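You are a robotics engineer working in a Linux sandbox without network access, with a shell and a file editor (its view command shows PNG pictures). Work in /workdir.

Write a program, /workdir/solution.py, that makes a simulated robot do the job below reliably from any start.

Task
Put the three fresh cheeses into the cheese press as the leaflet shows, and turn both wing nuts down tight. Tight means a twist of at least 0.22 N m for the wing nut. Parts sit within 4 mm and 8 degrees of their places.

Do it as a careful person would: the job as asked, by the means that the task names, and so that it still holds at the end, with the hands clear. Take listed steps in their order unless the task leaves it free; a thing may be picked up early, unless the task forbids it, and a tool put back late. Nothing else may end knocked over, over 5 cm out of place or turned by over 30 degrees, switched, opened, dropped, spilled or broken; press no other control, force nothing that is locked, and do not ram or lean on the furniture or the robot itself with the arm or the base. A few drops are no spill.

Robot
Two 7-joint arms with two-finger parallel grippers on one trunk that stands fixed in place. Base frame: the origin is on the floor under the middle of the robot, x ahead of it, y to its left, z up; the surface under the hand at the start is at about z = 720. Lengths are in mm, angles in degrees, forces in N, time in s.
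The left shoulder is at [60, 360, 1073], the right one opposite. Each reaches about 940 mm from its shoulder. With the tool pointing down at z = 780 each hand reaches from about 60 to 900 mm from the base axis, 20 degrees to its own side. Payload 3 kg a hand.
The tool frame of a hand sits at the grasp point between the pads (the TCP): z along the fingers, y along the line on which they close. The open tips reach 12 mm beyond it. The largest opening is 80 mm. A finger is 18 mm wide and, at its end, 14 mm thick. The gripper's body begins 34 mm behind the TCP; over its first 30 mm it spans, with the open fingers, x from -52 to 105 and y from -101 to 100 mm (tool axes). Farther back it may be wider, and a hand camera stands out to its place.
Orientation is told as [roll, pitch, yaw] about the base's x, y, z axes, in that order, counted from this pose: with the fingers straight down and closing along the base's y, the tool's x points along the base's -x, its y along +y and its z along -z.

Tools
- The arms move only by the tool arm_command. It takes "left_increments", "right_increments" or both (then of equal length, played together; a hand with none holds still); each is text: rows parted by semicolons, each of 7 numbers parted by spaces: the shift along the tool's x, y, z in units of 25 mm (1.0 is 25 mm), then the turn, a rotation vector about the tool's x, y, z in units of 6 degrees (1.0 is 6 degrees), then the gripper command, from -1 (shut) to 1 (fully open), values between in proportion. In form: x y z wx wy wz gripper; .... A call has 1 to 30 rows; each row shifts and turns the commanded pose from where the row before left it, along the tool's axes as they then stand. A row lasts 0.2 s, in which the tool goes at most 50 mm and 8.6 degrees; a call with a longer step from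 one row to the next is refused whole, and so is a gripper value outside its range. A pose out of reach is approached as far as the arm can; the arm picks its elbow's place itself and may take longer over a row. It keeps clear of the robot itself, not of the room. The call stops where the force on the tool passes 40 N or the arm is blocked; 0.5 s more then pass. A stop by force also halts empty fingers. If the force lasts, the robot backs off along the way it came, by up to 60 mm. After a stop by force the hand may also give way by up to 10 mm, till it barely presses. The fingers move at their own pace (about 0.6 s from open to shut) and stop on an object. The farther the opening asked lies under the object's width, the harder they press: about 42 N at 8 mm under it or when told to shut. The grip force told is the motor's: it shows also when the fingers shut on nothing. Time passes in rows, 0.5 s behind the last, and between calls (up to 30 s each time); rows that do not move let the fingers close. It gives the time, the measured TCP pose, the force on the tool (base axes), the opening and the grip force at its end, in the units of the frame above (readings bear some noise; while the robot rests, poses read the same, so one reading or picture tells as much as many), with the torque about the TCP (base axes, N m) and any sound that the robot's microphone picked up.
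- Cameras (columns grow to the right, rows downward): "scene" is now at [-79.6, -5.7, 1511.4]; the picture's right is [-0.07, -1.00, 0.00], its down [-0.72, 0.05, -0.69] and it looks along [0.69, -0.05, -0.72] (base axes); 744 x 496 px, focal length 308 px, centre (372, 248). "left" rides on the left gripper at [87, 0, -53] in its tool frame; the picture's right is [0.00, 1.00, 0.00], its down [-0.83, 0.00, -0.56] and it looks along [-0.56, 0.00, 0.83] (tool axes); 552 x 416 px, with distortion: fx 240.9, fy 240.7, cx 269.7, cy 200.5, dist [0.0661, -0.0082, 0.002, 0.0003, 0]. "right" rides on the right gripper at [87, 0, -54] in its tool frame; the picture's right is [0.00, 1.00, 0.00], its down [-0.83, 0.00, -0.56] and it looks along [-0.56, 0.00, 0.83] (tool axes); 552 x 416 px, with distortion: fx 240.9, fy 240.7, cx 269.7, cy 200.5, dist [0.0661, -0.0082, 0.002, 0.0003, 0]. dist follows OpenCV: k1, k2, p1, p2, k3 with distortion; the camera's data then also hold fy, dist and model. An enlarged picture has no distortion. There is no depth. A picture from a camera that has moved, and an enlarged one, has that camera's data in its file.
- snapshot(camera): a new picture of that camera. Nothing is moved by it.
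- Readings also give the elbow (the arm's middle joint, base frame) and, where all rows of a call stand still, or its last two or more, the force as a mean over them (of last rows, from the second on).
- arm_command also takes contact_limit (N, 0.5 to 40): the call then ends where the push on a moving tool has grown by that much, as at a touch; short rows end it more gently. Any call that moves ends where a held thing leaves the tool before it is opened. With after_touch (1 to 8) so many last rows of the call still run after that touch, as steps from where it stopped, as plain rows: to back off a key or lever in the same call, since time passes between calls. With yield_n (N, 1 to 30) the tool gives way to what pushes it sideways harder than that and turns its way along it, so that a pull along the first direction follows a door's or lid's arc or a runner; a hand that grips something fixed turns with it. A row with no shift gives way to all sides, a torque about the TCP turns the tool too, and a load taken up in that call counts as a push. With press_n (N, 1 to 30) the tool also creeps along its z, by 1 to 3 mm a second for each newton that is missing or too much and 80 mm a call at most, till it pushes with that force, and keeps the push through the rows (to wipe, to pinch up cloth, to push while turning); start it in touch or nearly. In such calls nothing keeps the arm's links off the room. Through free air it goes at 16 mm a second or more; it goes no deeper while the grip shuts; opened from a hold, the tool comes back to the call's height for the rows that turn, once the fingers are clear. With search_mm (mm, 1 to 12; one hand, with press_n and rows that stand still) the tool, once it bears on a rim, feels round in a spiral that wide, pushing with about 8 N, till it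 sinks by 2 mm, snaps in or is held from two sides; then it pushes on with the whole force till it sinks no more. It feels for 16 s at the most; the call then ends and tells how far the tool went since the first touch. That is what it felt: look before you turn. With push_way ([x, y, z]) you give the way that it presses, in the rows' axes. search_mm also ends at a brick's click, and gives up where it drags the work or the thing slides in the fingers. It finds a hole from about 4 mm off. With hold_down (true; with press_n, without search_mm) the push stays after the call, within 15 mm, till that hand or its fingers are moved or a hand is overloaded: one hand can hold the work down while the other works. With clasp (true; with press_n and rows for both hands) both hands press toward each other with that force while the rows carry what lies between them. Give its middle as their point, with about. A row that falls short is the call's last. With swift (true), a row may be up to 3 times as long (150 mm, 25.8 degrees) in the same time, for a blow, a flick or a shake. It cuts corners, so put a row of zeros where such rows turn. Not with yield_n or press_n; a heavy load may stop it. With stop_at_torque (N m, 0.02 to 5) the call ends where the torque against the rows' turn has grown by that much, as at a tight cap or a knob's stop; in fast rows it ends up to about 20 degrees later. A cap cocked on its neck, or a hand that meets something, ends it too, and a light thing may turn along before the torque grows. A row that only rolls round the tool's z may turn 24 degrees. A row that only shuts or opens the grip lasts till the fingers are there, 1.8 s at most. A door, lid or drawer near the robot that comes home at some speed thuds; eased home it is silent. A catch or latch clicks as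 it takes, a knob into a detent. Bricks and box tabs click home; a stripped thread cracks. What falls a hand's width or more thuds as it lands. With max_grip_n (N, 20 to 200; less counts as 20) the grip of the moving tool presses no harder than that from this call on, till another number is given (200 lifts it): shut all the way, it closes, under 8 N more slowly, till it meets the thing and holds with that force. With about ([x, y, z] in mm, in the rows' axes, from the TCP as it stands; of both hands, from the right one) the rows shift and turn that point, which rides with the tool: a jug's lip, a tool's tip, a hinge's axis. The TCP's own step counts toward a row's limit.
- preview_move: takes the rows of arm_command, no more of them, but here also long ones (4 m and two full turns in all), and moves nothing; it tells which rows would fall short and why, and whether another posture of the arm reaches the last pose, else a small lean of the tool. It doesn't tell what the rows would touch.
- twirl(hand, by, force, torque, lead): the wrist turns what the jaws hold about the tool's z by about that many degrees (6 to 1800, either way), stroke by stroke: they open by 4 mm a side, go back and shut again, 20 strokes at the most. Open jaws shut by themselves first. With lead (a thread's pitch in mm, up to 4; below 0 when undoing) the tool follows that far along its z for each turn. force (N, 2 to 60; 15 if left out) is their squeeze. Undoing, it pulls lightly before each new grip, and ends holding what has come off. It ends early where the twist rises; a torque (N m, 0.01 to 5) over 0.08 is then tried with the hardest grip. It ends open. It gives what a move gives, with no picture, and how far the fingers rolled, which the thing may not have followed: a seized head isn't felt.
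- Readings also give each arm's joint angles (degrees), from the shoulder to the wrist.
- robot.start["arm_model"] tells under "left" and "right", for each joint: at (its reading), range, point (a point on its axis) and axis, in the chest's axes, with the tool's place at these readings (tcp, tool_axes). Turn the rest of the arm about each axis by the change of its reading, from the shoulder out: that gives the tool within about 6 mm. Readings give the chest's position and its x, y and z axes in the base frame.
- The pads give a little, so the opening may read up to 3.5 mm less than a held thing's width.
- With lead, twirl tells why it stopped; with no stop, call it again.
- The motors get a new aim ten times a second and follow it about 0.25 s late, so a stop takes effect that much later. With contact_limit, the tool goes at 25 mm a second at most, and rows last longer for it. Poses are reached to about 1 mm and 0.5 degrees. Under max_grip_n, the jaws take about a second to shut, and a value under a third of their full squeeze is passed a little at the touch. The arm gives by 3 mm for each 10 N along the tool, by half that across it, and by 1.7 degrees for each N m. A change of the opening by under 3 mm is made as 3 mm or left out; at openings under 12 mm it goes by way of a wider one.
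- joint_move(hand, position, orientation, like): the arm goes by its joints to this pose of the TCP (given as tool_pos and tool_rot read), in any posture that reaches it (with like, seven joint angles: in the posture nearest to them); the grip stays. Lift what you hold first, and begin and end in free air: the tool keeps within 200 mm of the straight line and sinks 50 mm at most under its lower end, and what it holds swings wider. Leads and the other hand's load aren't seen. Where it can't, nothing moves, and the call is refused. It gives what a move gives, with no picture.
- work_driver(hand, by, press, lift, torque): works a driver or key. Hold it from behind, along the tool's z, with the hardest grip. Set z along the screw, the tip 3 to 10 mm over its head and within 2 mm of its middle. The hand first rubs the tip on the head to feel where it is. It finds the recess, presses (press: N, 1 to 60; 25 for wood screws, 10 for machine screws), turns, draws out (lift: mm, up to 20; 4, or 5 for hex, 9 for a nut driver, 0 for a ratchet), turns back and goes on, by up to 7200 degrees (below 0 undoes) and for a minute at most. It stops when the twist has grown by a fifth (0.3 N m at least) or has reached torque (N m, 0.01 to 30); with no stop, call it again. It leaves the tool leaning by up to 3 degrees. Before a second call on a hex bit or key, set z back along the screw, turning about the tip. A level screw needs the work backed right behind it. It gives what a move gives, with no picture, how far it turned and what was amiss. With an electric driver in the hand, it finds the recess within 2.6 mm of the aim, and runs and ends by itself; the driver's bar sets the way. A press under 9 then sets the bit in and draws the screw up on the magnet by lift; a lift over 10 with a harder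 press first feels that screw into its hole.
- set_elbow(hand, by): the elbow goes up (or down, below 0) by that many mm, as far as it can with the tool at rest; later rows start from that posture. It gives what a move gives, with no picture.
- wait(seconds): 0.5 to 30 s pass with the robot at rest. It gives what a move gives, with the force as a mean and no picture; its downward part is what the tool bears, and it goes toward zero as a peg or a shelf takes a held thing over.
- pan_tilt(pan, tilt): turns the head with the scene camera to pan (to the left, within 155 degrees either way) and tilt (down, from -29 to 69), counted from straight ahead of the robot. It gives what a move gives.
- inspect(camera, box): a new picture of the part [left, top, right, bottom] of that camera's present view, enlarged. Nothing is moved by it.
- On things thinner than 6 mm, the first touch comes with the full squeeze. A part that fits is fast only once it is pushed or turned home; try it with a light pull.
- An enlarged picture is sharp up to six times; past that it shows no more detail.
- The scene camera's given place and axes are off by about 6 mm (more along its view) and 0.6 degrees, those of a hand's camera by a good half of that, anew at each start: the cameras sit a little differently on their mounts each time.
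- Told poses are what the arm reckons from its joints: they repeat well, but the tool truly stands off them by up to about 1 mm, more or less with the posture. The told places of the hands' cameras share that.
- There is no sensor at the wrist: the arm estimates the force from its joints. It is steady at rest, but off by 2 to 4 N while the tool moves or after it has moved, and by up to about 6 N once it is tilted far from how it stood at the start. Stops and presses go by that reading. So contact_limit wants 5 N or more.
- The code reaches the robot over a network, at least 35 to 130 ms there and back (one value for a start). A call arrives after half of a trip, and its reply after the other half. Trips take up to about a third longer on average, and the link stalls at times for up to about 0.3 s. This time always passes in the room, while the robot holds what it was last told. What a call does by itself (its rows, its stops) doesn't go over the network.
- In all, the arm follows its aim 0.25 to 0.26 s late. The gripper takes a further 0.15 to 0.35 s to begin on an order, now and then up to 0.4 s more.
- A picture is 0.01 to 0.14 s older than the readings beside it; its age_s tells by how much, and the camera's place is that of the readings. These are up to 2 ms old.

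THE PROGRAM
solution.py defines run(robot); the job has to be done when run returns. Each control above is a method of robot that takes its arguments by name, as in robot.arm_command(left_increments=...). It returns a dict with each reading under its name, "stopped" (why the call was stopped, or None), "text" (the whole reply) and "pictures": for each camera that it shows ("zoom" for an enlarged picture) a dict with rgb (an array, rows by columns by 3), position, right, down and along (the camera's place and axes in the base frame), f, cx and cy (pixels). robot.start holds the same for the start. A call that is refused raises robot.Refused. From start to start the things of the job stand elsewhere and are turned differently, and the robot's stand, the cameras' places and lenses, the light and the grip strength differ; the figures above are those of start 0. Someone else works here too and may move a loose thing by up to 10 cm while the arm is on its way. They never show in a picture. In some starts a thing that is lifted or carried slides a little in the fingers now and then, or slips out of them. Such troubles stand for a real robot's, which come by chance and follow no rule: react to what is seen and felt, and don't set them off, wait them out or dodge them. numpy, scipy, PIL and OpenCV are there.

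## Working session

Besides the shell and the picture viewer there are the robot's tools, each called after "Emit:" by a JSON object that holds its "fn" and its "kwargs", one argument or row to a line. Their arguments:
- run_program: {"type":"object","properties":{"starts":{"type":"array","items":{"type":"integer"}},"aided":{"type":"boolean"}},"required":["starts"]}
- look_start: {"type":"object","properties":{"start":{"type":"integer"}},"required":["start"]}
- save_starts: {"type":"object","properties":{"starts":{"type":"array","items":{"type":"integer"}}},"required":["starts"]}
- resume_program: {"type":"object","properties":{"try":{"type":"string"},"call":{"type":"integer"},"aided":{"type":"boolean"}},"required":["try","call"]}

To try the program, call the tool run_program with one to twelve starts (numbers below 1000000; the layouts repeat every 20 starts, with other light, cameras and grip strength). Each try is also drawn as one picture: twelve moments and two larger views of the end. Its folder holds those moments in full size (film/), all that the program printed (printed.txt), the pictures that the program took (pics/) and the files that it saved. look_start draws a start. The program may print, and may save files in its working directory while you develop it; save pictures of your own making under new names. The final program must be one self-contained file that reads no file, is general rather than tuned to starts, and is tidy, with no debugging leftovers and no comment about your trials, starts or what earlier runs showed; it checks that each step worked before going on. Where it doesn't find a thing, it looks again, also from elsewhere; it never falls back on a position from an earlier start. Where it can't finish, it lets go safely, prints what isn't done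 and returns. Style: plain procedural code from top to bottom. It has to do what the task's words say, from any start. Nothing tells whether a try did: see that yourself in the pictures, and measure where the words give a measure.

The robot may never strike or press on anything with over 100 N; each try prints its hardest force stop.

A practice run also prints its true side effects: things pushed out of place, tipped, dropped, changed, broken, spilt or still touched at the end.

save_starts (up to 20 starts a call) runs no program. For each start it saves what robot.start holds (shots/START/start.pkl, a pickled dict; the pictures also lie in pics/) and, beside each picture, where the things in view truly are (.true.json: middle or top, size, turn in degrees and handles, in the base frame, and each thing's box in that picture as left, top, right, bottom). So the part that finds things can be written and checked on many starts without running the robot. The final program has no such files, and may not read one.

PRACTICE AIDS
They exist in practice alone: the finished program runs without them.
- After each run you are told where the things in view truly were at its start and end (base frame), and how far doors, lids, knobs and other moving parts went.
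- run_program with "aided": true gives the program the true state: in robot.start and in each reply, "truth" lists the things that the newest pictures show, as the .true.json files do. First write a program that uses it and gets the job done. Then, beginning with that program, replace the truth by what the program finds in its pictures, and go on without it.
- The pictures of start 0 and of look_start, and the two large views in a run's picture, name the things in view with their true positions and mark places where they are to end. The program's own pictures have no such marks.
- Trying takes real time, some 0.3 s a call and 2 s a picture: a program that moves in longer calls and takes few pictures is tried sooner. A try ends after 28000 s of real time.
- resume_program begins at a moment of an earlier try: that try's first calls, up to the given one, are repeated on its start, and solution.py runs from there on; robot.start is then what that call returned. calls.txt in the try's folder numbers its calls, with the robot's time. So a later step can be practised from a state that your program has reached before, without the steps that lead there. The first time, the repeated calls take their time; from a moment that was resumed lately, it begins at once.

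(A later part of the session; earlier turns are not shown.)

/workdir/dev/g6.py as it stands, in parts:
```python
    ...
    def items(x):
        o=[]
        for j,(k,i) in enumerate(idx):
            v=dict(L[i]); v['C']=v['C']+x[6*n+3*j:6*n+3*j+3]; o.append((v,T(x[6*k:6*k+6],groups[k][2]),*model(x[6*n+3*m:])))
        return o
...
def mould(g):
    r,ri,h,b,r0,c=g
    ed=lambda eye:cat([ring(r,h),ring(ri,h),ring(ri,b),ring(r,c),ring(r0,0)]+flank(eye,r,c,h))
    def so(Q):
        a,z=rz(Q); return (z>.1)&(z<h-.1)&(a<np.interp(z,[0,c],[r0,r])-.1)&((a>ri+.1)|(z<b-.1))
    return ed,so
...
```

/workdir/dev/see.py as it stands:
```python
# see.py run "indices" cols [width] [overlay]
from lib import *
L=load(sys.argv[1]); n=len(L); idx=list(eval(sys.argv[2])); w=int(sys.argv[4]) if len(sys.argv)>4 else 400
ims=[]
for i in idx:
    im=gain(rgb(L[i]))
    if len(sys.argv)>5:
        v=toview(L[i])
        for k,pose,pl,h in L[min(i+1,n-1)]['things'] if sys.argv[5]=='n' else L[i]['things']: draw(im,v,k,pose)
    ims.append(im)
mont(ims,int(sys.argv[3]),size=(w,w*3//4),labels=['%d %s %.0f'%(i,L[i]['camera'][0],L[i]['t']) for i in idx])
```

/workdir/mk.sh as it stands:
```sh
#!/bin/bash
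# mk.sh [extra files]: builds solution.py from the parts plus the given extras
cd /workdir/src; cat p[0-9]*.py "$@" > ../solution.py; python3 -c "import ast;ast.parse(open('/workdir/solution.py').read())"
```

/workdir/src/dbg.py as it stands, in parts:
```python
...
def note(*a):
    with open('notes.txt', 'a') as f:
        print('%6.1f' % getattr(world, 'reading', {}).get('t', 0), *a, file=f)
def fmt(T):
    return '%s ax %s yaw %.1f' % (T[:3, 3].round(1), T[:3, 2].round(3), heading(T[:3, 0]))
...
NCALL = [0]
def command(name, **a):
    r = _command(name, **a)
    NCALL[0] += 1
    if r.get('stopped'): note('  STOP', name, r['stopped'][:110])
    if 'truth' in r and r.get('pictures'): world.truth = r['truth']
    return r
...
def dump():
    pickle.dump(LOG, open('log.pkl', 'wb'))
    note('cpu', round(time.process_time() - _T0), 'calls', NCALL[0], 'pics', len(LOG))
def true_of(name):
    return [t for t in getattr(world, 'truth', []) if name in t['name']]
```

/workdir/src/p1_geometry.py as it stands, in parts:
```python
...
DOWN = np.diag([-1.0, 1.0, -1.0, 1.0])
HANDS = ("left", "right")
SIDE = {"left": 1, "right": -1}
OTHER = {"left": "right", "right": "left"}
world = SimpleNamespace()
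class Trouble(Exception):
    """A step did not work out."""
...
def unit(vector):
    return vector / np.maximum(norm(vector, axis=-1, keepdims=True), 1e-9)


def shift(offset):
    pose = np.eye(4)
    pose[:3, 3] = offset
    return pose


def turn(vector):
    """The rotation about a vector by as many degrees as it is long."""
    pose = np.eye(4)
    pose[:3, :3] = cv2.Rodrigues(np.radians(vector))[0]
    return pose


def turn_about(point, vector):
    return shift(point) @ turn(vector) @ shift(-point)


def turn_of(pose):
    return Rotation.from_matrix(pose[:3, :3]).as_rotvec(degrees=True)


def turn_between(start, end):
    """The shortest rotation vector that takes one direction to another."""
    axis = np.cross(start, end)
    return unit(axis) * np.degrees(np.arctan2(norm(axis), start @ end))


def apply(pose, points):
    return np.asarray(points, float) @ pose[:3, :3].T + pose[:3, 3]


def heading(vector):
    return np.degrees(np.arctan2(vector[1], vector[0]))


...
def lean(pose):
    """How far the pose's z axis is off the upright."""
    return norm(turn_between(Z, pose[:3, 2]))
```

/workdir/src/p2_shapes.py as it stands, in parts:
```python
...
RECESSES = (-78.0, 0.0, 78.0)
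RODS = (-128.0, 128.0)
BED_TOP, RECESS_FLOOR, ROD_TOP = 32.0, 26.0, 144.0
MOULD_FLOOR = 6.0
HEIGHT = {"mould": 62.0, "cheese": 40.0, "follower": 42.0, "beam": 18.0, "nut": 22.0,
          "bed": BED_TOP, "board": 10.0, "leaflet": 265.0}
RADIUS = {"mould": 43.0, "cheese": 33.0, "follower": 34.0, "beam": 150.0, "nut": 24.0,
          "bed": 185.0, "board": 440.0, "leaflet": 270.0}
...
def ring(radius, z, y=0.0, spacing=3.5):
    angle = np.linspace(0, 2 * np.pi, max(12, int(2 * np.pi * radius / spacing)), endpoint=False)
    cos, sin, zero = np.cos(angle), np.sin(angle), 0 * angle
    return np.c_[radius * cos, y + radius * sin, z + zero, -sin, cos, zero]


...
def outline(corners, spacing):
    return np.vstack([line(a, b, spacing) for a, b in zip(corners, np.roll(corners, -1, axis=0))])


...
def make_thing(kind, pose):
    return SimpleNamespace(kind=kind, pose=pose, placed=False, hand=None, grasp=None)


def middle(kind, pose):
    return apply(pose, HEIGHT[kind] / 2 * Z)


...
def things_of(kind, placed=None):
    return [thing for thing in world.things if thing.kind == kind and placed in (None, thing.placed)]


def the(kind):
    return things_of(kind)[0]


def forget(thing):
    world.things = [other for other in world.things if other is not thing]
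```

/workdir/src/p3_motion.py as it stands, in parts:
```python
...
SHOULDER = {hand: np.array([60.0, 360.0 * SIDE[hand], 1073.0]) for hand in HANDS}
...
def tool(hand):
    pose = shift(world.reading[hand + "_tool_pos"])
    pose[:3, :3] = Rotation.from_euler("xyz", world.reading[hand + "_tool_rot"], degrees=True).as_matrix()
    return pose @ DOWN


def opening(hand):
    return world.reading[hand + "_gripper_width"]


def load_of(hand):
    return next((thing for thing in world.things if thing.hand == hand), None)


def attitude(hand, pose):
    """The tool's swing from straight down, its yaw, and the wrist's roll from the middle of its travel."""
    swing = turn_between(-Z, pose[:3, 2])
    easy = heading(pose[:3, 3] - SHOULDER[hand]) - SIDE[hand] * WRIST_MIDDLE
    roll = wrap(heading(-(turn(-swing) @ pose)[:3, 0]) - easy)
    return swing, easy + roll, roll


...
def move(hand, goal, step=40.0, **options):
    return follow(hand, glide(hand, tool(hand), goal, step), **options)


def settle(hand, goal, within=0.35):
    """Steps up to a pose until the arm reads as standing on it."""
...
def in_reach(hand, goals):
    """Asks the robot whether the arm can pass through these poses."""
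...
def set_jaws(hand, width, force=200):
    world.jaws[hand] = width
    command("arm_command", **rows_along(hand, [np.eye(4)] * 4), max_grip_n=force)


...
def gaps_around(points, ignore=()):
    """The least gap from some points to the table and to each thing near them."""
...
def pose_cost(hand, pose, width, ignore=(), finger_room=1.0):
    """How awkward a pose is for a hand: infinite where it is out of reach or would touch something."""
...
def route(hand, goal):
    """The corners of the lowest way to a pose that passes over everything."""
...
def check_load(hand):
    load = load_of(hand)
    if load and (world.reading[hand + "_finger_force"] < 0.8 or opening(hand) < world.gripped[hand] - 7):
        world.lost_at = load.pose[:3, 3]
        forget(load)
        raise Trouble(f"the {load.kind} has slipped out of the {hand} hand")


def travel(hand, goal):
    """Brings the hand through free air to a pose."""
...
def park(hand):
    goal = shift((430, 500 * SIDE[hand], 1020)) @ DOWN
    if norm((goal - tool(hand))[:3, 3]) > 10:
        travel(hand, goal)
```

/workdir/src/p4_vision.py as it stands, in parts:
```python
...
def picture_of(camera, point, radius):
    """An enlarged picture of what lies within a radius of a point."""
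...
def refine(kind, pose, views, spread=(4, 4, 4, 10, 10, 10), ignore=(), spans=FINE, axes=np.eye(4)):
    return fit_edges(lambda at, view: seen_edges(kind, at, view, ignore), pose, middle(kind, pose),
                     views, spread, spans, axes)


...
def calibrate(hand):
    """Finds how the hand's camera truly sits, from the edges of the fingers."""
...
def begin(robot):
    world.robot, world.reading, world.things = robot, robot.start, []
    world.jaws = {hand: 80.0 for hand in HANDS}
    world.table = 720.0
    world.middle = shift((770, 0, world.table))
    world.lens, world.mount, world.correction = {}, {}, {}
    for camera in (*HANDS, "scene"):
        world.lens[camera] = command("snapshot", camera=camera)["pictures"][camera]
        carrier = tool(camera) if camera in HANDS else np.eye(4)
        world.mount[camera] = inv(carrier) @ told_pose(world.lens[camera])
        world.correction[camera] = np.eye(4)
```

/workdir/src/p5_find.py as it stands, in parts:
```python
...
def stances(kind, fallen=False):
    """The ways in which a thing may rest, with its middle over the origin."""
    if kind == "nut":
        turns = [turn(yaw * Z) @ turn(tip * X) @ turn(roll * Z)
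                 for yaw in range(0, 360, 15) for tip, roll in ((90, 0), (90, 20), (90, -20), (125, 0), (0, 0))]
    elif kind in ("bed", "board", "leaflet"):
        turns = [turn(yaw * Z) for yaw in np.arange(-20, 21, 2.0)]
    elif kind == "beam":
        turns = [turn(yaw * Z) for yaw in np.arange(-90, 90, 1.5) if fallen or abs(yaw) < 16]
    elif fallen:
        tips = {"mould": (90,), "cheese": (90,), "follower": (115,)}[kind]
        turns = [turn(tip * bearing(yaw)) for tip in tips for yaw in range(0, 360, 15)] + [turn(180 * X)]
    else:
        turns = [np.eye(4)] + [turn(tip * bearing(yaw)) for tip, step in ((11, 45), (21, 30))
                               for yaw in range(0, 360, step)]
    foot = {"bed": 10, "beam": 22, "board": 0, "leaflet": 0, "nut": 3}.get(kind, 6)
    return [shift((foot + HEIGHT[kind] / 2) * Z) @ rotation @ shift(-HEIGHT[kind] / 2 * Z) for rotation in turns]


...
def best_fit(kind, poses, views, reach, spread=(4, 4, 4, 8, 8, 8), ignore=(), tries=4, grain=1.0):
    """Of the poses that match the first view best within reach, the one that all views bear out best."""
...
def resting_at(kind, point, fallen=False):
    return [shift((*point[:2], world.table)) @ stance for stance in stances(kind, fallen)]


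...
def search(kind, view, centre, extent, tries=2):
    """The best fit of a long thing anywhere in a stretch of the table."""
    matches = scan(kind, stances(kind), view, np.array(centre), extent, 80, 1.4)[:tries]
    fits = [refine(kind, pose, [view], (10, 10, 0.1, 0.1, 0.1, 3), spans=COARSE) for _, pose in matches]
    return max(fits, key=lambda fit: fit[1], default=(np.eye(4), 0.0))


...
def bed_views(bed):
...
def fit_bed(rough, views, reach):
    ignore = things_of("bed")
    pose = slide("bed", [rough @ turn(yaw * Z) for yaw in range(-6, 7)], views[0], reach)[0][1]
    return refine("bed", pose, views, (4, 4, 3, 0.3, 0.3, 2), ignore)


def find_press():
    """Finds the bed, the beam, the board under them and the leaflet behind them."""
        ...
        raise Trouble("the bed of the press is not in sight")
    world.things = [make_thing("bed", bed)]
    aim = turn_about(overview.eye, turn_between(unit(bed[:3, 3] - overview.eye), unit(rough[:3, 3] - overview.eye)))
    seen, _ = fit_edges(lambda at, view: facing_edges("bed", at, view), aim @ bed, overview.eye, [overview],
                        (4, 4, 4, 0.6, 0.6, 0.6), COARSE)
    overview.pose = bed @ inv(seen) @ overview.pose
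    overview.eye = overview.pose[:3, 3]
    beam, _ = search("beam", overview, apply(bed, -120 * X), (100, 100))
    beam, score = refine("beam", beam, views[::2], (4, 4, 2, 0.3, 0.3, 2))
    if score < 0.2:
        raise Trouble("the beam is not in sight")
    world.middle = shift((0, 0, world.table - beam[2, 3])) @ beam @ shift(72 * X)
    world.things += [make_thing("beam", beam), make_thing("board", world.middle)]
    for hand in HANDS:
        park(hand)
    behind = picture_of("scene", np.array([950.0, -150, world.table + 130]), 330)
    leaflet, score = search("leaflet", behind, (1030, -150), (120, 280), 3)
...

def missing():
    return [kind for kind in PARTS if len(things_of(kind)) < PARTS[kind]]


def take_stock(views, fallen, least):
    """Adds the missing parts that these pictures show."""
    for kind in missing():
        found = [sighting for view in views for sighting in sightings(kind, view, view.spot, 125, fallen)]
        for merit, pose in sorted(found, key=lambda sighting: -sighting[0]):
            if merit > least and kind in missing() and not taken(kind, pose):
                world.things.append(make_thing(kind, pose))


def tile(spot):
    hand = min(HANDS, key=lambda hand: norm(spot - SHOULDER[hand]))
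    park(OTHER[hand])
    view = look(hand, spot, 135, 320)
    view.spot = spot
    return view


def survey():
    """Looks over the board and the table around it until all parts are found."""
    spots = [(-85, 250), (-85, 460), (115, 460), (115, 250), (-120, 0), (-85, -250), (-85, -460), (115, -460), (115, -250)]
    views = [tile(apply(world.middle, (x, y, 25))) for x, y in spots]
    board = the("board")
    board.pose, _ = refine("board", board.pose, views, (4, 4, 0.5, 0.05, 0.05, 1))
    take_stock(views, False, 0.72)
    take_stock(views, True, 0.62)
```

```bash
cd /workdir/src; python3 - <<'E'
s=open('p5_find.py').read()
s=s.replace('''    return refine("bed", pose, views, (4, 4, 3, 0.3, 0.3, 2), ignore)''','''    return refine("bed", pose, views, (4, 4, 0.05, 0.02, 0.02, 2), ignore)''')
s=s.replace('''views[::2], (4, 4, 2, 0.3, 0.3, 2))''','''views[::2], (4, 4, 0.05, 0.02, 0.02, 2))''')
s=s.replace('''    spots = [(-85, 250), (-85, 460), (115, 460), (115, 250), (-120, 0), (-85, -250), (-85, -460), (115, -460), (115, -250)]
''','''    spots = [(-90, 440), (90, 440), (90, 230), (-90, 230), (-120, 0), (-90, -230), (90, -230), (90, -440), (-90, -440)]
''')
s=s.replace('(4, 4, 0.5, 0.05, 0.05, 1))','(4, 4, 0.05, 0.02, 0.02, 1))')
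s+='''

def find_again(kind, point):
    """Looks for a missing part around the place where it was, and then everywhere."""
    spot = np.array([*point[:2], world.table + 25])
    for offset in (0 * X, -90 * X + 90 * Y, -90 * X - 90 * Y, 90 * X):
        if kind in missing():
            take_stock([tile(spot + offset)], True, 0.66)
    if missing():
        survey()


def respin(kind, pose, like):
    """Of the poses in which a shape looks the same, the one nearest to another pose."""
    if kind in ("cheese", "beam") and pose[:3, 2] @ like[:3, 2] < 0:
        pose = pose @ turn_about(HEIGHT[kind] / 2 * Z, 180 * X)
    spin = heading((inv(pose) @ like)[:3, 0])
    return pose @ turn((180 * round(spin / 180) if kind in ("beam", "nut") else spin) * Z)


def examine(thing, views):
    """Measures from close by how a loose part lies; a part that is gone is forgotten."""
    kind, centre = thing.kind, middle(thing.kind, thing.pose)
    poses = resting_at(kind, centre) + resting_at(kind, centre, True) * (kind != "nut")
    pose, score = max(best_fit(kind, [thing.pose], views, 8, ignore=[thing]),
                      best_fit(kind, poses, views, 20, ignore=[thing]), key=lambda fit: fit[1])
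    if score < 0.35:
        forget(thing)
        world.lost_at = centre
        raise Trouble(f"a {kind} is not where it was")
    thing.pose = respin(kind, pose, thing.pose)
    return score
'''
open('p5_find.py','w').write(s)
E
cat > p6_handle.py <<'E'


# ---------------------------------------------------------------- choosing a grip
# A hold is the tool's pose in the frame of a part. A place is a seat on a base thing.

WIDTH = {"mould": 60, "cheese": 51, "follower": 24, "beam": 32, "nut": 42}
SPIN_STEP = {"mould": 15, "cheese": 15, "follower": 15, "beam": 180, "nut": 180}
OPEN_BY, LET_GO_BY, STAND_OFF = 16, 10, 70


def make_place(base, offset, entry=0.0):
    """entry tells how far above its seat a part first meets the base."""
    return SimpleNamespace(base=base, offset=offset, entry=entry)


def seat(place):
    return place.base.pose @ place.offset


@lru_cache(maxsize=None)
def holds(kind):
    """The ways to hold a part, as (drawback, hold) with the best first."""
    heights = {"mould": (52, 40), "cheese": (37, 27), "follower": (35, 28)}[kind]
    found = [(abs(tilt) / 80 + 0.8 * rank, shift(height * Z) @ turn(tilt * Y) @ DOWN)
             for rank, height in enumerate(heights) for tilt in (0, 12, -12, 25, -25, 40, -40, 55, -55)]
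    return sorted(found, key=lambda option: option[0])


def release_pose(place, hold):
    """Where the tool lets go of a part: at its seat, but with the fingers above the rim of a mould."""
    pose = seat(place) @ hold
    if place.base.kind == "mould":
        pose = shift(max(0, place.base.pose[2, 3] + HEIGHT["mould"] + 15 - pose[2, 3]) * Z) @ pose
    return pose


def spins(kind, hold):
    return [turn(spin * Z) @ hold for spin in range(0, 360, SPIN_STEP[kind])]


def cheapest_first(options):
    return sorted((option for option in options if np.isfinite(option[0])), key=lambda option: option[0])


def ways_to_put(hand, kind, hold, places, ignore=()):
    """(cost, place, hold) for each way to bring a part with this hold to one of the places."""
    return cheapest_first((pose_cost(hand, release_pose(place, spun), WIDTH[kind] + LET_GO_BY, ignore), place, spun)
                          for place in places for spun in spins(kind, hold))


def ways_to_pick(hand, thing, hold):
    return cheapest_first((pose_cost(hand, thing.pose @ spun, WIDTH[thing.kind] + OPEN_BY, [thing]), spun)
                          for spun in spins(thing.kind, hold))


def choose(things, places):
    """The easiest hand, thing and hold with which one of the things gets to one of the places, or None."""
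    kind, options = things[0].kind, []
    for (drawback, hold), hand in product(holds(kind), HANDS):
        if len(options) > 8 and drawback > options[8][0]:
            break
        picks = [(cost, thing, spun) for thing in things for cost, spun in ways_to_pick(hand, thing, hold)[:2]]
        for put_cost, place, last in ways_to_put(hand, kind, hold, places)[:1] if picks else []:
            options += [(drawback + cost + put_cost, hand, thing, spun, release_pose(place, last))
                        for cost, thing, spun in picks]
        options = cheapest_first(options)
    for _, hand, thing, hold, release in options[:20]:
        pose = thing.pose @ hold
        if in_reach(hand, [shift(120 * Z) @ pose, pose, shift(120 * Z) @ release, release]):
            return hand, thing, hold
    return None


# ---------------------------------------------------------------- picking and putting

def grip(hand, thing):
    """Shuts the jaws on a thing; a cheese is barely squeezed, so that it keeps no dent."""
    kind = thing.kind
    if kind == "cheese":
        set_jaws(hand, WIDTH[kind] - 2)
    else:
        set_jaws(hand, 0, 35)
    command("wait", seconds=0.8)
    world.gripped[hand] = WIDTH[kind]
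    grasp = inv(tool(hand)) @ thing.pose
    if kind != "beam":
        grasp = turn(turn_between(grasp[:3, 2], unit(grasp[:3, 2] * (1, 0, 1)))) @ grasp
        grasp[1, 3] = 0
    thing.hand, thing.grasp = hand, grasp
    check_load(hand)


def fit_load(hand, view):
    """Measures how the held part sits in the fingers."""
    load, frame, fits = load_of(hand), tool(hand), []
    for sag, swing in product((0, 5, -5, 10), (0, 10, -10)):
        start = shift(-sag * Z) @ frame @ turn(swing * Y) @ load.grasp
        fits.append(refine(load.kind, start, [view], (3, 0.3, 3, 0.5, 6, 0.5), [load], axes=frame))
        if fits[0][1] > 0.6:
            break
    pose, score = max(fits, key=lambda fit: fit[1])
    if score > 0.25:
        load.pose, load.grasp = pose, inv(frame) @ pose
    return score


def look_at_load(hand):
    load = load_of(hand)
    view = picture_of(hand, middle(load.kind, load.pose) - 10 * Z, RADIUS[load.kind] + 18)
    fit_load(hand, view)
    return view


def pick(things, places):
    """Lifts the thing that is easiest to bring to one of the places; returns the hand, or None if none is."""
    for _ in range(4):
        choice = choose(things, places)
        if choice is None:
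            return None
        hand, thing, hold = choice
        kind, expected = thing.kind, thing.pose
        park(OTHER[hand])
        set_jaws(hand, WIDTH[kind] + OPEN_BY)
        travel(hand, expected @ hold @ shift(-STAND_OFF * Z))
        examine(thing, [picture_of(hand, middle(kind, expected), RADIUS[kind] + 25)])
        pose = thing.pose @ hold
        change = inv(expected @ hold) @ pose
        if norm(change[:3, 3]) < 10 and norm(turn_of(change)) < 8 \
                and np.isfinite(pose_cost(hand, pose, opening(hand), [thing], 0.3)):
            break
    else:
        raise Trouble(f"the {kind} is seen differently at each look")
    move(hand, pose @ shift(-35 * Z), 15)
    if move(hand, pose, 5, contact_limit=8) and norm((tool(hand) - pose)[:3, 3]) > 3:
        move(hand, pose @ shift(-STAND_OFF * Z), 15)
        raise Trouble(f"the fingers meet something on their way to the {kind}")
    settle(hand, pose, 0.8)
    grip(hand, thing)
    move(hand, shift(50 * Z) @ tool(hand), 12)
    check_load(hand)
    look_at_load(hand)
    return hand


def fit_base(base, view):
    """Corrects the place of the bed or a mould by a close picture."""
    pose, score = best_fit(base.kind, [base.pose], [view], 5, (2, 2, 0.1, 0.02, 0.02, 0.2), [base])
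    if score > 0.2:
        base.pose = pose
    return score


def line_up(hand, place, hold):
    """Holds the part just over its place; returns the pose in which to let go of it."""
    load = load_of(hand)
    spin = hold @ load.grasp

    def poses():
        held = spin @ inv(load.grasp)
        return shift((place.entry + 8) * Z) @ seat(place) @ held, release_pose(place, held)

    travel(hand, poses()[0])
    for _ in range(3):
        view = look_at_load(hand)
        if place.base.kind != "board":
            fit_base(place.base, view)
        hover, release = poses()
        change = inv(tool(hand)) @ hover
        settle(hand, hover)
        if norm(change[:3, 3]) < 2 and norm(turn_of(change)) < 2:
            break
    return release


def let_go(hand):
    load = load_of(hand)
    load.hand = None
    set_jaws(hand, min(80, opening(hand) + LET_GO_BY))
    command("wait", seconds=0.5)
    move(hand, shift(60 * Z) @ tool(hand), 12)
    return load


def put(hand, places):
    """Lowers the held part onto the easiest of the places and lets go; returns that place, or None."""
    load = load_of(hand)
    for _ in range(3):
        for _, place, hold in ways_to_put(hand, load.kind, inv(load.grasp), places)[:12]:
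            release = release_pose(place, hold)
            if in_reach(hand, route(hand, shift((place.entry + 8) * Z) @ seat(place) @ hold) + [release]):
                break
        else:
            return None
        release = line_up(hand, place, hold)
        hover, expected = tool(hand), release @ load.grasp
        move(hand, release, 2.5, contact_limit=7)
        check_load(hand)
        look_at_load(hand)
        if load.pose[2, 3] - expected[2, 3] < 3.5:
            let_go(hand)
            load.pose = respin(load.kind, seat(place), load.pose)
            return place
        move(hand, hover, 5)
    return None


def sits_right(hand, thing):
    """Whether a picture shows the thing on its seat."""
    view = picture_of(hand, middle(thing.kind, thing.pose), RADIUS[thing.kind] + 20)
    pose, score = refine(thing.kind, thing.pose, [view], (2, 2, 2, 4, 4, 4), [thing])
    return score > 0.35 and norm((pose - thing.pose)[:3, 3]) < 4 and lean(pose) < 6
E
python3 - <<'E'
s=open('/workdir/src/p4_vision.py').read()
s=s.replace('''    world.jaws = {hand: 80.0 for hand in HANDS}
''','''    world.jaws, world.gripped = {hand: 80.0 for hand in HANDS}, {}
''')
open('/workdir/src/p4_vision.py','w').write(s)
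E
cat >> dbg.py <<'E'
NAME={'bed':'bed','beam':'beam','board':'draining','leaflet':'leaflet','mould':'mould','cheese':'fresh','follower':'follower','nut':'nut'}
def terr(kind,pose):
    c=middle(kind,pose); ts=true_of(NAME[kind])
    if not ts: return ''
    t=min(ts,key=lambda t:norm(c[:2]-t['centre'][:2])); return 'ERR %s tilt %.1f/%s'%((c-t['centre']).round(1),lean(pose),t.get('tilt'))
def traced(name, fn):
    f=globals()[name]
    def g(*a,**k):
        pre=fn[0](*a,**k) if isinstance(fn,tuple) else None
        r=f(*a,**k)
        note(name, fn[1](pre,r,*a,**k) if isinstance(fn,tuple) else fn(r,*a,**k))
        return r
    globals()[name]=g
def dd(a,b):
    c=inv(a)@b; return '%s %s'%((b-a)[:3,3].round(1),turn_of(b@inv(a)).round(1))
traced('examine',(lambda t,v:t.pose.copy(),lambda p,r,t,v:'%s #%d %.2f d %s %s'%(t.kind,v[0].index,r,dd(p,t.pose),terr(t.kind,t.pose))))
traced('fit_load',(lambda h,v:load_of(h).pose.copy(),lambda p,r,h,v:'#%d %.2f d %s %s'%(v.index,r,dd(p,load_of(h).pose),terr(load_of(h).kind,load_of(h).pose))))
traced('fit_base',(lambda t,v:t.pose.copy(),lambda p,r,t,v:'%s %.2f d %s %s'%(t.kind,r,dd(p,t.pose),terr(t.kind,t.pose))))
traced('choose',lambda r,*a:'none' if r is None else '%s %s at %s hold %s att %s'%(r[0],r[1].kind,r[1].pose[:3,3].round(),(r[2][:3,3].round(),round(180-lean(r[2]))),[np.round(x) for x in attitude(r[0],r[1].pose@r[2])]))
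traced('grip',lambda r,h,t:'%.1f %.1f'%(opening(h),world.reading[h+'_finger_force']))
traced('line_up',lambda r,h,p,o:'att %s'%[np.round(x) for x in attitude(h,r)])
traced('sits_right',lambda r,h,t:'%s %s'%(r,terr(t.kind,t.pose)))
def save(tag):
    pickle.dump(dict(ncall=NCALL[0],**{k:v for k,v in vars(world).items() if k not in('robot','reading')}),open(tag+'.pkl','wb')); note('SAVE',tag,'call',NCALL[0])
def restore(robot,path):
    d=pickle.load(open(path,'rb')); NCALL[0]=d.pop('ncall'); vars(world).update(d); world.robot=robot; world.reading=robot.start
    if 'left_tool_pos' not in robot.start: command('wait',seconds=.5)
E
cat > e_a.py <<'E'
def run(robot):
    begin(robot)
    try:
        for h in HANDS: park(h)
        for h in HANDS: calibrate(h)
        find_press(); survey()
        for t in world.things: note(t.kind,fmt(t.pose))
        save('s0')
        bed=the('bed')
        for kind in ('mould','cheese','follower'):
            for i in (0,1,2)[::-1 if kind=='cheese' else 1]:
                if kind=='mould': place=make_place(bed,shift((0,RECESSES[i],RECESS_FLOOR)),6)
                else:
                    m=sorted(things_of('mould'),key=lambda m:m.pose[1,3])[i]
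                    place=make_place(m,shift((MOULD_FLOOR+40*(kind=='follower'))*Z),56-40*(kind=='follower'))
                hand=pick(things_of(kind,False),[place]); t=load_of(hand)
                if not put(hand,[place]): raise Trouble('put')
                t.placed=True; sits_right(hand,t)
            save(kind)
        for h in HANDS: park(h)
    except Trouble as e: print(e)
    finally:
        dump()
E
../mk.sh dbg.py e_a.py
```

```text
(no output)
```

Emit:
{"fn": "run_program", "kwargs": {
  "starts": [0],
  "aided": true
}}

```text
start 0: the program crashed; ended at 160 s after 140 calls; force stops 0; side effects: none; picture: runs/010_start0/film.png
truly, at the start (base frame, mm): press bed middle [801.0, -42.0, 802.0], turned 88.0 degrees; cheese mould middle [678.0, 165.0, 761.0], turned -90.0 degrees; fresh cheese middle [718.0, -280.0, 752.0], turned -79.0 degrees; wooden follower middle [753.0, 192.0, 751.0], turned -100.0 degrees; cheese mould middle [678.0, 255.0, 761.0], turned -90.0 degrees; fresh cheese middle [817.0, -484.0, 746.0], turned 15.0 degrees; wooden follower middle [831.0, 253.0, 751.0], turned -169.0 degrees; cheese mould middle [612.0, 408.0, 756.0], turned 75.0 degrees; fresh cheese middle [791.0, -363.0, 750.0], turned -157.0 degrees; wooden follower middle [757.0, 399.0, 747.0], turned 70.0 degrees; press beam middle [663.0, -45.0, 751.0], turned -90.0 degrees; wing nut middle [615.0, -334.0, 729.0], turned -179.0 degrees; wing nut middle [674.0, -477.0, 731.0], turned -177.0 degrees; draining board middle [735.0, -45.0, 731.0], turned -90.0 degrees; cheese press leaflet middle [991.0, -237.0, 853.0], turned -86.0 degrees
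truly, at the end (base frame, mm): press bed middle [801.0, -42.0, 802.0], turned 88.0 degrees; cheese mould middle [799.0, -120.0, 787.0], turned 167.0 degrees; fresh cheese middle [718.0, -280.0, 752.0], turned -79.0 degrees; wooden follower middle [753.0, 192.0, 751.0], turned -100.0 degrees; cheese mould middle [802.0, -42.0, 787.0], turned -168.0 degrees; fresh cheese middle [817.0, -484.0, 746.0], turned 15.0 degrees; wooden follower middle [831.0, 253.0, 751.0], turned -169.0 degrees; cheese mould middle [612.0, 408.0, 756.0], turned 75.0 degrees; fresh cheese middle [791.0, -363.0, 750.0], turned -157.0 degrees; wooden follower middle [757.0, 399.0, 747.0], turned 70.0 degrees; press beam middle [663.0, -45.0, 751.0], turned -90.0 degrees; wing nut middle [674.0, -477.0, 731.0], turned -177.0 degrees; draining board middle [735.0, -45.0, 731.0], turned -90.0 degrees; cheese press leaflet middle [991.0, -237.0, 853.0], turned -86.0 degrees
Traceback (most recent call last):
ValueError: not enough values to unpack (expected 2, got 0)

During handling of the above exception, another exception occurred:

Traceback (most recent call last):
  File "solution.py", line 1250, in run
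    if not put(hand,[place]): raise Trouble('put')
           ~~~^^^^^^^^^^^^^^
  File "solution.py", line 1145, in put
    for _, place, hold in ways_to_put(hand, load.kind, inv(load.grasp), places)[:12]:
                                                       ~~~^^^^^^^^^^^^
numpy.linalg.LinAlgError: 0-dimensional array given. Array must be at least two-dimensional
```

```bash
cd /workdir; cat runs/010_start0/notes.txt; cd dev; python3 see.py 010 "range(n-12,n)" 4 400 n
```

```text
  71.8 bed [800.7 -42.9 729.9] ax [-0.    0.01  1.  ] yaw -2.0
  71.8 beam [662.4 -45.7 742. ] ax [0. 0. 1.] yaw 0.5
  71.8 board [735.  -45.  719.8] ax [0. 0. 1.] yaw 0.4
  71.8 leaflet [ 997.3 -241.9  720.1] ax [0.01 0.02 1.  ] yaw 1.7
  71.8 mould [678.6 164.4 730.4] ax [0. 0. 1.] yaw -2.7
  71.8 mould [612.9 401.3 726. ] ax [-0.04  0.19  0.98] yaw 7.6
  71.8 mould [678.1 254.7 730.4] ax [-0. -0.  1.] yaw 2.2
  71.8 cheese [ 718.1 -280.6  733.7] ax [-0.01  0.    1.  ] yaw -5.6
  71.8 cheese [ 791.1 -363.5  731. ] ax [0.01 0.01 1.  ] yaw 0.3
  71.8 cheese [ 816.6 -478.1  729.4] ax [ 0.01 -0.3   0.95] yaw 4.0
  71.8 follower [752.1 191.4 729.1] ax [ 0.02 -0.01  1.  ] yaw 0.1
  71.8 follower [830.3 252.1 729.5] ax [ 0.01 -0.    1.  ] yaw 0.0
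  71.8 follower [755.9 392.7 726.3] ax [0.   0.26 0.96] yaw 0.0
  71.8 nut [ 673.8 -489.9  735.7] ax [-0.04  1.   -0.01] yaw -177.2
  71.8 nut [ 615.4 -345.6  733.8] ax [-0.02  0.98 -0.17] yaw -175.4
  71.8 SAVE s0 call 63
  71.8 choose right mould at [679. 164. 730.] hold (array([ 0.,  0., 52.]), 12) att [array([10., -6.,  0.]), np.float64(57.0), np.float64(-28.0)]
 101.5 examine mould #23 0.86 d [-0.  -0.   0.5] [ 0.2 -0.1 -0. ] ERR [ 0.5 -0.7  0.9] tilt 0.1/0
 108.5 grip 59.5 33.4
 110.3 fit_load #24 0.88 d [ 0.3 -0.3 -0.8] [0.  0.1 0. ] ERR [ 0.2 -1.1  0.1] tilt 0.1/0
 114.8 fit_load #25 0.86 d [ 0.5  0.5 -0.2] [0. 0. 0.] ERR [ 0.3 -0.   0. ] tilt 0.3/0
 114.8 fit_base bed 0.62 d [ 0.3  0.9 -0.1] [0.  0.  0.4] ERR [ -0.1   0.1 -56.1] tilt 0.4/0
 118.0 fit_load #26 0.86 d [-0.1  0.2  0.2] [ 0. -0.  0.] ERR [-0.4  0.3 -0.4] tilt 0.3/0
 118.0 fit_base bed 0.64 d [-0.3  0.2 -0. ] [0.  0.  0.1] ERR [ -0.4   0.2 -56.2] tilt 0.4/0
 121.2 line_up att [array([-9., -8.,  0.]), np.float64(-46.0), np.float64(-110.0)]
 123.1 fit_load #27 0.86 d [0.1 0.3 0. ] [ 0.   0.1 -0. ] ERR [-0.3  0.6  0.5] tilt 0.4/0
 127.4 sits_right True ERR [-0.6  0.5  0.3] tilt 0.4/0
 127.4 choose right mould at [678. 255. 730.] hold (array([ 0.,  0., 52.]), 40) att [array([ 21., -34.,   0.]), np.float64(32.0), np.float64(-58.0)]
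 135.0 examine mould #29 0.74 d [ 0.2 -0.5 -1. ] [-0.1  0.2  0. ] ERR [ 0.4 -0.8 -0.6] tilt 0.1/0
 142.2 grip 59.3 33.2
 143.9 fit_load #30 0.64 d [-0.1 -0.3  0.3] [ 1. -2. -0.] ERR [-1.1 -0.9 -0.1] tilt 2.2/0
 149.0 fit_load #31 0.63 d [-0.2  0.3 -0.7] [1.  0.6 0. ] ERR [-0.5  0.7 -0.9] tilt 1.1/2
 149.0 fit_base bed 0.63 d [-0.1 -0.8 -0. ] [ 0.   0.  -0.2] ERR [ -0.5  -0.6 -56.2] tilt 0.4/0
 152.2 line_up att [array([-29., -27.,   0.]), np.float64(-46.0), np.float64(-115.0)]
 154.1 fit_load #32 0.77 d [0.5 0.5 1.1] [ 0.6  0.4 -0. ] ERR [-0.2  0.5 -0.1] tilt 0.4/1
 158.6 sits_right True ERR [-1.7 -0.3 -0.2] tilt 0.4/0
 158.6 choose none
 158.6 cpu 30 calls 140 pics 34
```

View /workdir/a.png

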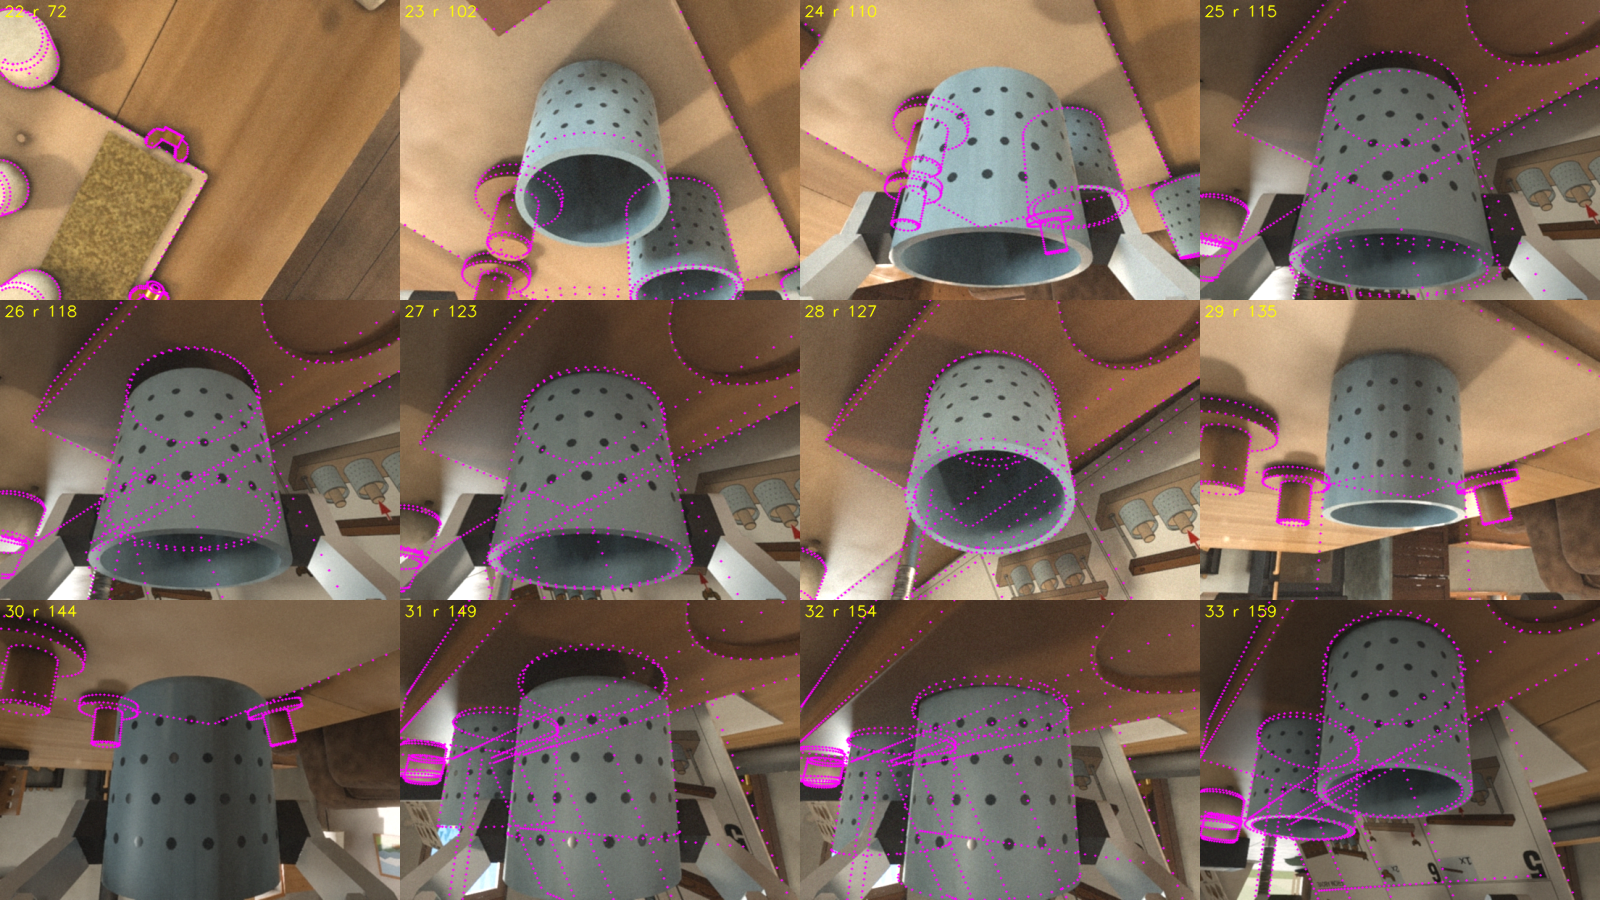

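```bash
cd /workdir/dev; cat > u1.py <<'E'
from lib import *
from multiprocessing import Pool
F=pickle.load(open('fixed.pkl','rb')); C=pickle.load(open('cands.pkl','rb'))
def flat(p,z): return shift((*p[:2,3],z))@turn(heading(p[:3,0])*Z)
def setup(r,dx=0):
    bed,beam,board,leaf=F[r]
    world.things=[make_thing(k,flat(p,z)) for k,p,z in zip(('bed','beam','board','leaflet'),F[r],(730,742,720,720))]
    world.middle=the('board').pose
    the('bed').pose=the('bed').pose@shift(-dx*X)
    world.things+=[make_thing(c['kind'],c['q']) for c in C if c['r']==r and c['k']<PARTS[c['kind']]]
def job(a):
    r,dx=a; setup(r,dx); bed=the('bed'); o=r[-3:]+' %2d'%dx; M={}
    for kind in ('mould','cheese','follower'):
        o+=' |'
        for i in (0,2,1):
            place=make_place(bed,shift((0,RECESSES[i],RECESS_FLOOR)),6) if kind=='mould' else make_place(M[i],shift((MOULD_FLOOR+40*(kind=='follower'))*Z))
            for h in HANDS:
                b=cheapest_first((d+w[0],hold) for d,hold in holds(kind)[:9+9*0] for w in ways_to_put(h,kind,hold,[place])[:1])
                o+=' %4.1f'%b[0][0] if b else '    -'
            o+=','
            t=make_thing(kind,seat(place)); world.things.append(t); M.setdefault(i,t)
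    return o
if __name__=='__main__':
    with Pool(2) as p:
        for o in p.imap(job,[(r,0) for r in F]+[(r,dx) for r in F if r[-3:] in('007','104','110','118') for dx in (20,35)]): print(o)
E
export OMP_NUM_THREADS=1; time python3 u1.py
```

```text
007  0 |  1.8  1.0,  1.3  1.1,  1.9  1.0, |  2.3  1.5,  1.8  1.7,  1.6  1.0, |  1.7  1.1,  1.3  1.2,  1.4  0.7,
101  0 |  0.8  1.2,  0.6  3.9,  0.5  1.6, |  1.1  1.8,  1.0  2.7,  0.6  1.4, |  0.7  1.3,  0.7  2.2,  0.4  1.2,
102  0 |  1.7  0.6,  0.8  0.8,  1.2  0.5, |  2.1  1.0,  1.3  1.1,  1.3  0.6, |  1.7  0.7,  0.9  0.7,  1.0  0.3,
103  0 |  0.8  0.6,  0.6  1.2,  0.5  0.7, |  1.1  1.1,  1.0  1.4,  0.6  0.8, |  0.7  0.7,  0.7  1.0,  0.4  0.5,
104  0 |    -  0.7,  2.3  1.1,    -  0.7, |    -  1.2,  2.6  1.4,  2.5  0.9, |    -  0.8,  2.1  0.9,  2.8  0.6,
105  0 |  1.1  0.6,  0.6  0.8,  0.6  0.5, |  1.4  1.0,  1.1  1.1,  0.8  0.6, |  0.9  0.7,  0.7  0.7,  0.5  0.3,
106  0 |  1.0  0.7,  0.6  1.6,  0.6  1.0, |  1.2  1.2,  1.1  1.8,  0.7  1.1, |  0.8  0.9,  0.7  1.3,  0.5  0.8,
107  0 |  1.0  0.6,  0.8  1.1,  0.6  0.5, |  1.3  0.6,  1.1  1.4,  0.8  0.6, |  0.9  0.3,  0.8  0.9,  0.5  0.4,
108  0 |  1.3  0.6,  0.6  1.1,  0.8  0.6, |  1.6  1.1,  1.1  1.4,  0.9  0.8, |  1.1  0.7,  0.8  0.9,  0.6  0.5,
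109  0 |  1.1  0.5,  0.6  0.8,  0.5  0.2, |  1.4  0.5,  0.8  1.1,  0.8  0.4, |  0.9  0.2,  0.5  0.7,  0.5  0.2,
110  0 |    -  0.6,  3.8  1.1,    -  0.6, |    -  1.1,  3.0  1.4,  2.8  0.8, |    -  0.7,  2.1  0.9,  3.2  0.5,
111  0 |  1.4  0.6,  0.7  0.8,  0.8  0.5, |  1.7  1.0,  1.1  1.1,  1.0  0.6, |  1.2  0.7,  0.8  0.7,  0.6  0.4,
112  0 |  1.8  0.8,  0.9  0.9,  1.4  0.6, |  2.1  1.2,  1.4  1.2,  1.3  0.6, |  1.7  0.9,  1.0  0.7,  1.1  0.4,
113  0 |  1.0  0.8,  0.6  1.7,  0.7  1.2, |  1.2  1.3,  1.1  2.1,  0.7  1.3, |  0.8  0.9,  0.8  1.6,  0.5  1.0,
114  0 |  1.8  0.6,  0.9  0.8,  1.5  0.5, |  2.2  1.0,  1.3  1.1,  1.3  0.6, |  1.7  0.7,  1.0  0.7,  1.1  0.4,
115  0 |  1.1  0.6,  0.6  1.2,  0.6  0.7, |  1.4  1.1,  1.1  1.4,  0.8  0.8, |  0.9  0.7,  0.7  1.0,  0.5  0.5,
116  0 |  0.9  0.6,  0.6  0.9,  0.5  0.6, |  1.1  1.0,  1.0  1.2,  0.6  0.7, |  0.7  0.7,  0.7  0.7,  0.4  0.4,
117  0 |  1.1  0.6,  0.6  1.1,  0.7  0.6, |  1.4  1.1,  1.1  1.4,  0.8  0.8, |  1.0  0.7,  0.7  0.9,  0.5  0.5,
118  0 |    -  0.6,  1.5  0.8,  2.0  0.4, |    -  1.0,  2.0  1.1,  1.7  0.5, |    -  0.7,  1.5  0.6,  1.5  0.3,
119  0 |  1.0  0.6,  0.6  1.1,  0.6  0.7, |  1.4  1.1,  1.0  1.4,  0.8  0.8, |  0.9  0.7,  0.7  0.9,  0.5  0.5,
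007 20 |  1.6  0.6,  0.8  1.1,  1.1  0.6, |  1.9  0.8,  1.2  1.4,  1.1  0.8, |  1.4  0.6,  0.9  0.9,  0.8  0.5,
007 35 |  1.2  0.6,  0.6  0.9,  0.6  0.3, |  1.5  0.5,  0.8  1.2,  0.9  0.5, |  1.0  0.2,  0.6  0.7,  0.6  0.3,
104 20 |    -  0.6,  1.6  1.0,  2.3  0.5, |    -  0.6,  2.1  1.3,  1.9  0.8, |    -  0.4,  1.6  0.8,  1.7  0.4,
104 35 |    -  0.6,  1.3  0.8,  1.7  0.3, |  2.9  0.5,  1.5  1.1,  1.5  0.5, |  2.4  0.2,  1.1  0.7,  1.2  0.2,
110 20 |    -  0.6,  1.9  0.9,    -  0.3, |    -  0.6,  2.3  1.2,  2.3  0.6, |    -  0.3,  1.8  0.7,  2.3  0.3,
110 35 |    -  0.6,  1.4  0.8,  2.0  0.2, |  4.4  0.5,  2.0  1.1,  1.7  0.4, |  3.7  0.2,  1.5  0.7,  1.4  0.2,
118 20 |  3.4  0.5,  1.2  0.7,  1.6  0.1, |  2.7  0.6,  1.3  1.1,  1.4  0.4, |  2.3  0.3,  0.9  0.6,  1.1  0.1,
118 35 |  2.2  0.5,  0.8  0.7,  1.5  0.1, |  2.3  0.5,  1.0  1.1,  1.3  0.4, |  1.8  0.2,  0.7  0.6,  1.1  0.1,
real	0m44.123s
user	1m25.412s
sys	0m0.069s
```

```bash
cd /workdir/src; python3 - <<'E'
s=open('p5_find.py').read()
s=s.replace('''    if kind in ("cheese", "beam") and pose[:3, 2] @ like[:3, 2] < 0:''','''    if kind in ("cheese", "beam") and pose[:3, 2] @ (Z - 0.5 * X + 0.2 * like[:3, 2]) < 0:''')
s=s.replace('''                world.things.append(make_thing(kind, pose))
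''','''                world.things.append(make_thing(kind, respin(kind, pose, pose)))
''')
s=s.replace('''def missing():''','''def find_bed_again():
    """Measures the bed anew; what sits in it has gone along."""
    bed = the("bed")
    pose, score = fit_bed(bed.pose, bed_views(bed.pose), 30)
    if score < 0.2:
        rough, _ = search("bed", picture_of("scene", bed.pose[:3, 3], 330), bed.pose[:2, 3], (120, 120))
        pose, score = fit_bed(rough, bed_views(rough), 40)
    if score < 0.2:
        raise Trouble("the bed of the press is not in sight")
    move_bed(pose)


def move_bed(pose):
    change = pose @ inv(the("bed").pose)
    for thing in world.things:
        if thing.placed or thing.kind == "bed":
            thing.pose = change @ thing.pose


def missing():''')
open('p5_find.py','w').write(s)

s=open('p6_handle.py').read()
s=s.replace('''    heights = {"mould": (52, 40), "cheese": (37, 27), "follower": (35, 28)}[kind]
    found = [(abs(tilt) / 80 + 0.8 * rank, shift(height * Z) @ turn(tilt * Y) @ DOWN)
             for rank, height in enumerate(heights) for tilt in (0, 12, -12, 25, -25, 40, -40, 55, -55)]
''','''    if kind == "beam":
        found = [(abs(slant) / 12 + (height > 9) / 2, shift((0, 39, height)) @ turn(slant * Y) @ turn(-90 * Z) @ DOWN)
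                 for height in (9, 14) for slant in (0, 8, -8, 16, -16, 24, -24)]
    else:
        heights = {"mould": (52, 40), "cheese": (37, 27), "follower": (35, 28)}[kind]
        found = [(abs(tilt) / 80 + 0.8 * rank, shift(height * Z) @ turn(tilt * Y) @ DOWN)
                 for rank, height in enumerate(heights) for tilt in (0, 12, -12, 25, -25, 40, -40, 55, -55)]
''')
s+='''

def free_places(thing):
    """The best few free spots on the board: roomy ones that both hands reach."""
    board, spots = the("board"), []
    for x, y in product(range(-70, 71, 35), range(-380, 381, 20)):
        offset = shift((x, y, 12 if x < 20 and y < -130 else 10))
        pose = board.pose @ offset
        points = apply(pose, ring(30, 6)[:, :3])
        room = gaps_around(points + 30 * Z, [thing, board])[1:].min(initial=40)
        if gaps_around(points, [thing]).min() > 3 and room > 12 and norm((pose - thing.pose)[:2, 3]) > 15:
            far = max(norm(pose[:2, 3] - SHOULDER[hand][:2]) for hand in HANDS)
            spots.append((far / 5 - min(room, 40), make_place(board, offset)))
    return [place for _, place in cheapest_first(spots)[:12:3]]
'''
open('p6_handle.py','w').write(s)
E
cat > p7_steps.py <<'E'


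# ---------------------------------------------------------------- the steps of the leaflet

def beyond_reach(bed):
    """By how much the farther rod stands too far for a hand that points straight down."""
    return max(norm((apply(bed, RODS[1] * SIDE[hand] * Y) - SHOULDER[hand])[:2]) for hand in HANDS) - 785


def draw_bed_near():
    """Slides the empty bed a little on its board, if a rod is out of reach."""
    bed = the("bed")
    if beyond_reach(bed.pose) < 3:
        return
    rim = np.vstack([outline([(48, 148, z), (-48, 148, z), (-48, -148, z), (48, -148, z)], 5) for z in (8, 20, 32)])
    options = []
    for x, y, yaw in product(range(0, -41, -5), range(-30, 31, 10), range(-10, 11, 2)):
        goal = shift((x, y, 0)) @ bed.pose @ turn(yaw * Z)
        way = norm((goal - world.bed_start)[:2, 3])
        if way < 42 and gaps_around(apply(goal, rim[:, :3]), [bed]).min() > 5:
            options.append((max(beyond_reach(goal), -5) + way / 6 + abs(yaw) / 3, goal))
    grips = cheapest_first((pose_cost(hand, bed.pose @ hold, 30), hand, hold) for hand in HANDS
                           for hold in (shift((-39.5, 0, BED_TOP + 8)) @ turn(yaw * Z) @ DOWN for yaw in (90, -90)))
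    if not options or not grips:
        raise Trouble("the bed cannot be drawn within reach")
    goal, (_, hand, hold) = cheapest_first(options)[0][1], grips[0]
    park(OTHER[hand])
    set_jaws(hand, 30)
    travel(hand, shift(30 * Z) @ bed.pose @ hold)
    fit_base(bed, picture_of(hand, apply(bed.pose, BED_TOP * Z), 70))
    move(hand, bed.pose @ hold, 4, contact_limit=8)
    set_jaws(hand, 0)
    move(hand, goal @ inv(bed.pose) @ tool(hand), 2.5)
    set_jaws(hand, 28)
    move(hand, shift(60 * Z) @ tool(hand), 12)
    bed.pose = goal
    find_bed_again()


def place_for(kind, y):
    """The seat of a mould, a cheese or a follower, at a recess."""
    bed = the("bed")
    if kind == "mould":
        return make_place(bed, shift((0, y, RECESS_FLOOR)), BED_TOP - RECESS_FLOOR)
    mould = min(things_of("mould"), key=lambda mould: norm(mould.pose[:3, 3] - apply(bed.pose, y * Y)))
    height = MOULD_FLOOR + HEIGHT["cheese"] * (kind == "follower")
    return make_place(mould, shift(height * Z), HEIGHT["mould"] - height)


def set_aside(hand):
    if not put(hand, free_places(load_of(hand))):
        raise Trouble(f"the {hand} hand finds no place for what it holds")


def put_in(kind, y):
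    """Brings a mould, a cheese or a follower to a recess, by way of a free spot if need be."""
    for _ in range(4):
        places, loose = [place_for(kind, y)], things_of(kind, False)
        hand = pick(loose, places)
        if hand:
            part = load_of(hand)
            if put(hand, places):
                part.placed = True
                return sits_right(hand, part)
        else:
            hand = pick(loose, free_places(loose[0]))
        if hand is None:
            break
        set_aside(hand)
    raise Trouble(f"no {kind} can be brought to its place")
E
cat > e_a.py <<'E'
def run(robot):
    begin(robot)
    try:
        for h in HANDS: park(h)
        for h in HANDS: calibrate(h)
        find_press(); survey()
        save('s0')
        world.bed_start=the('bed').pose
        note('beyond',beyond_reach(the('bed').pose)); draw_bed_near(); note('beyond',beyond_reach(the('bed').pose),terr('bed',the('bed').pose))
        for kind in ('mould','cheese','follower'):
            for y in (-78,78,0): put_in(kind,y)
            save(kind)
        for h in HANDS: park(h)
        save('parked')
    except Trouble as e: print(e)
    finally:
        dump()
E
../mk.sh dbg.py e_a.py
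```

```text
(no output)
```

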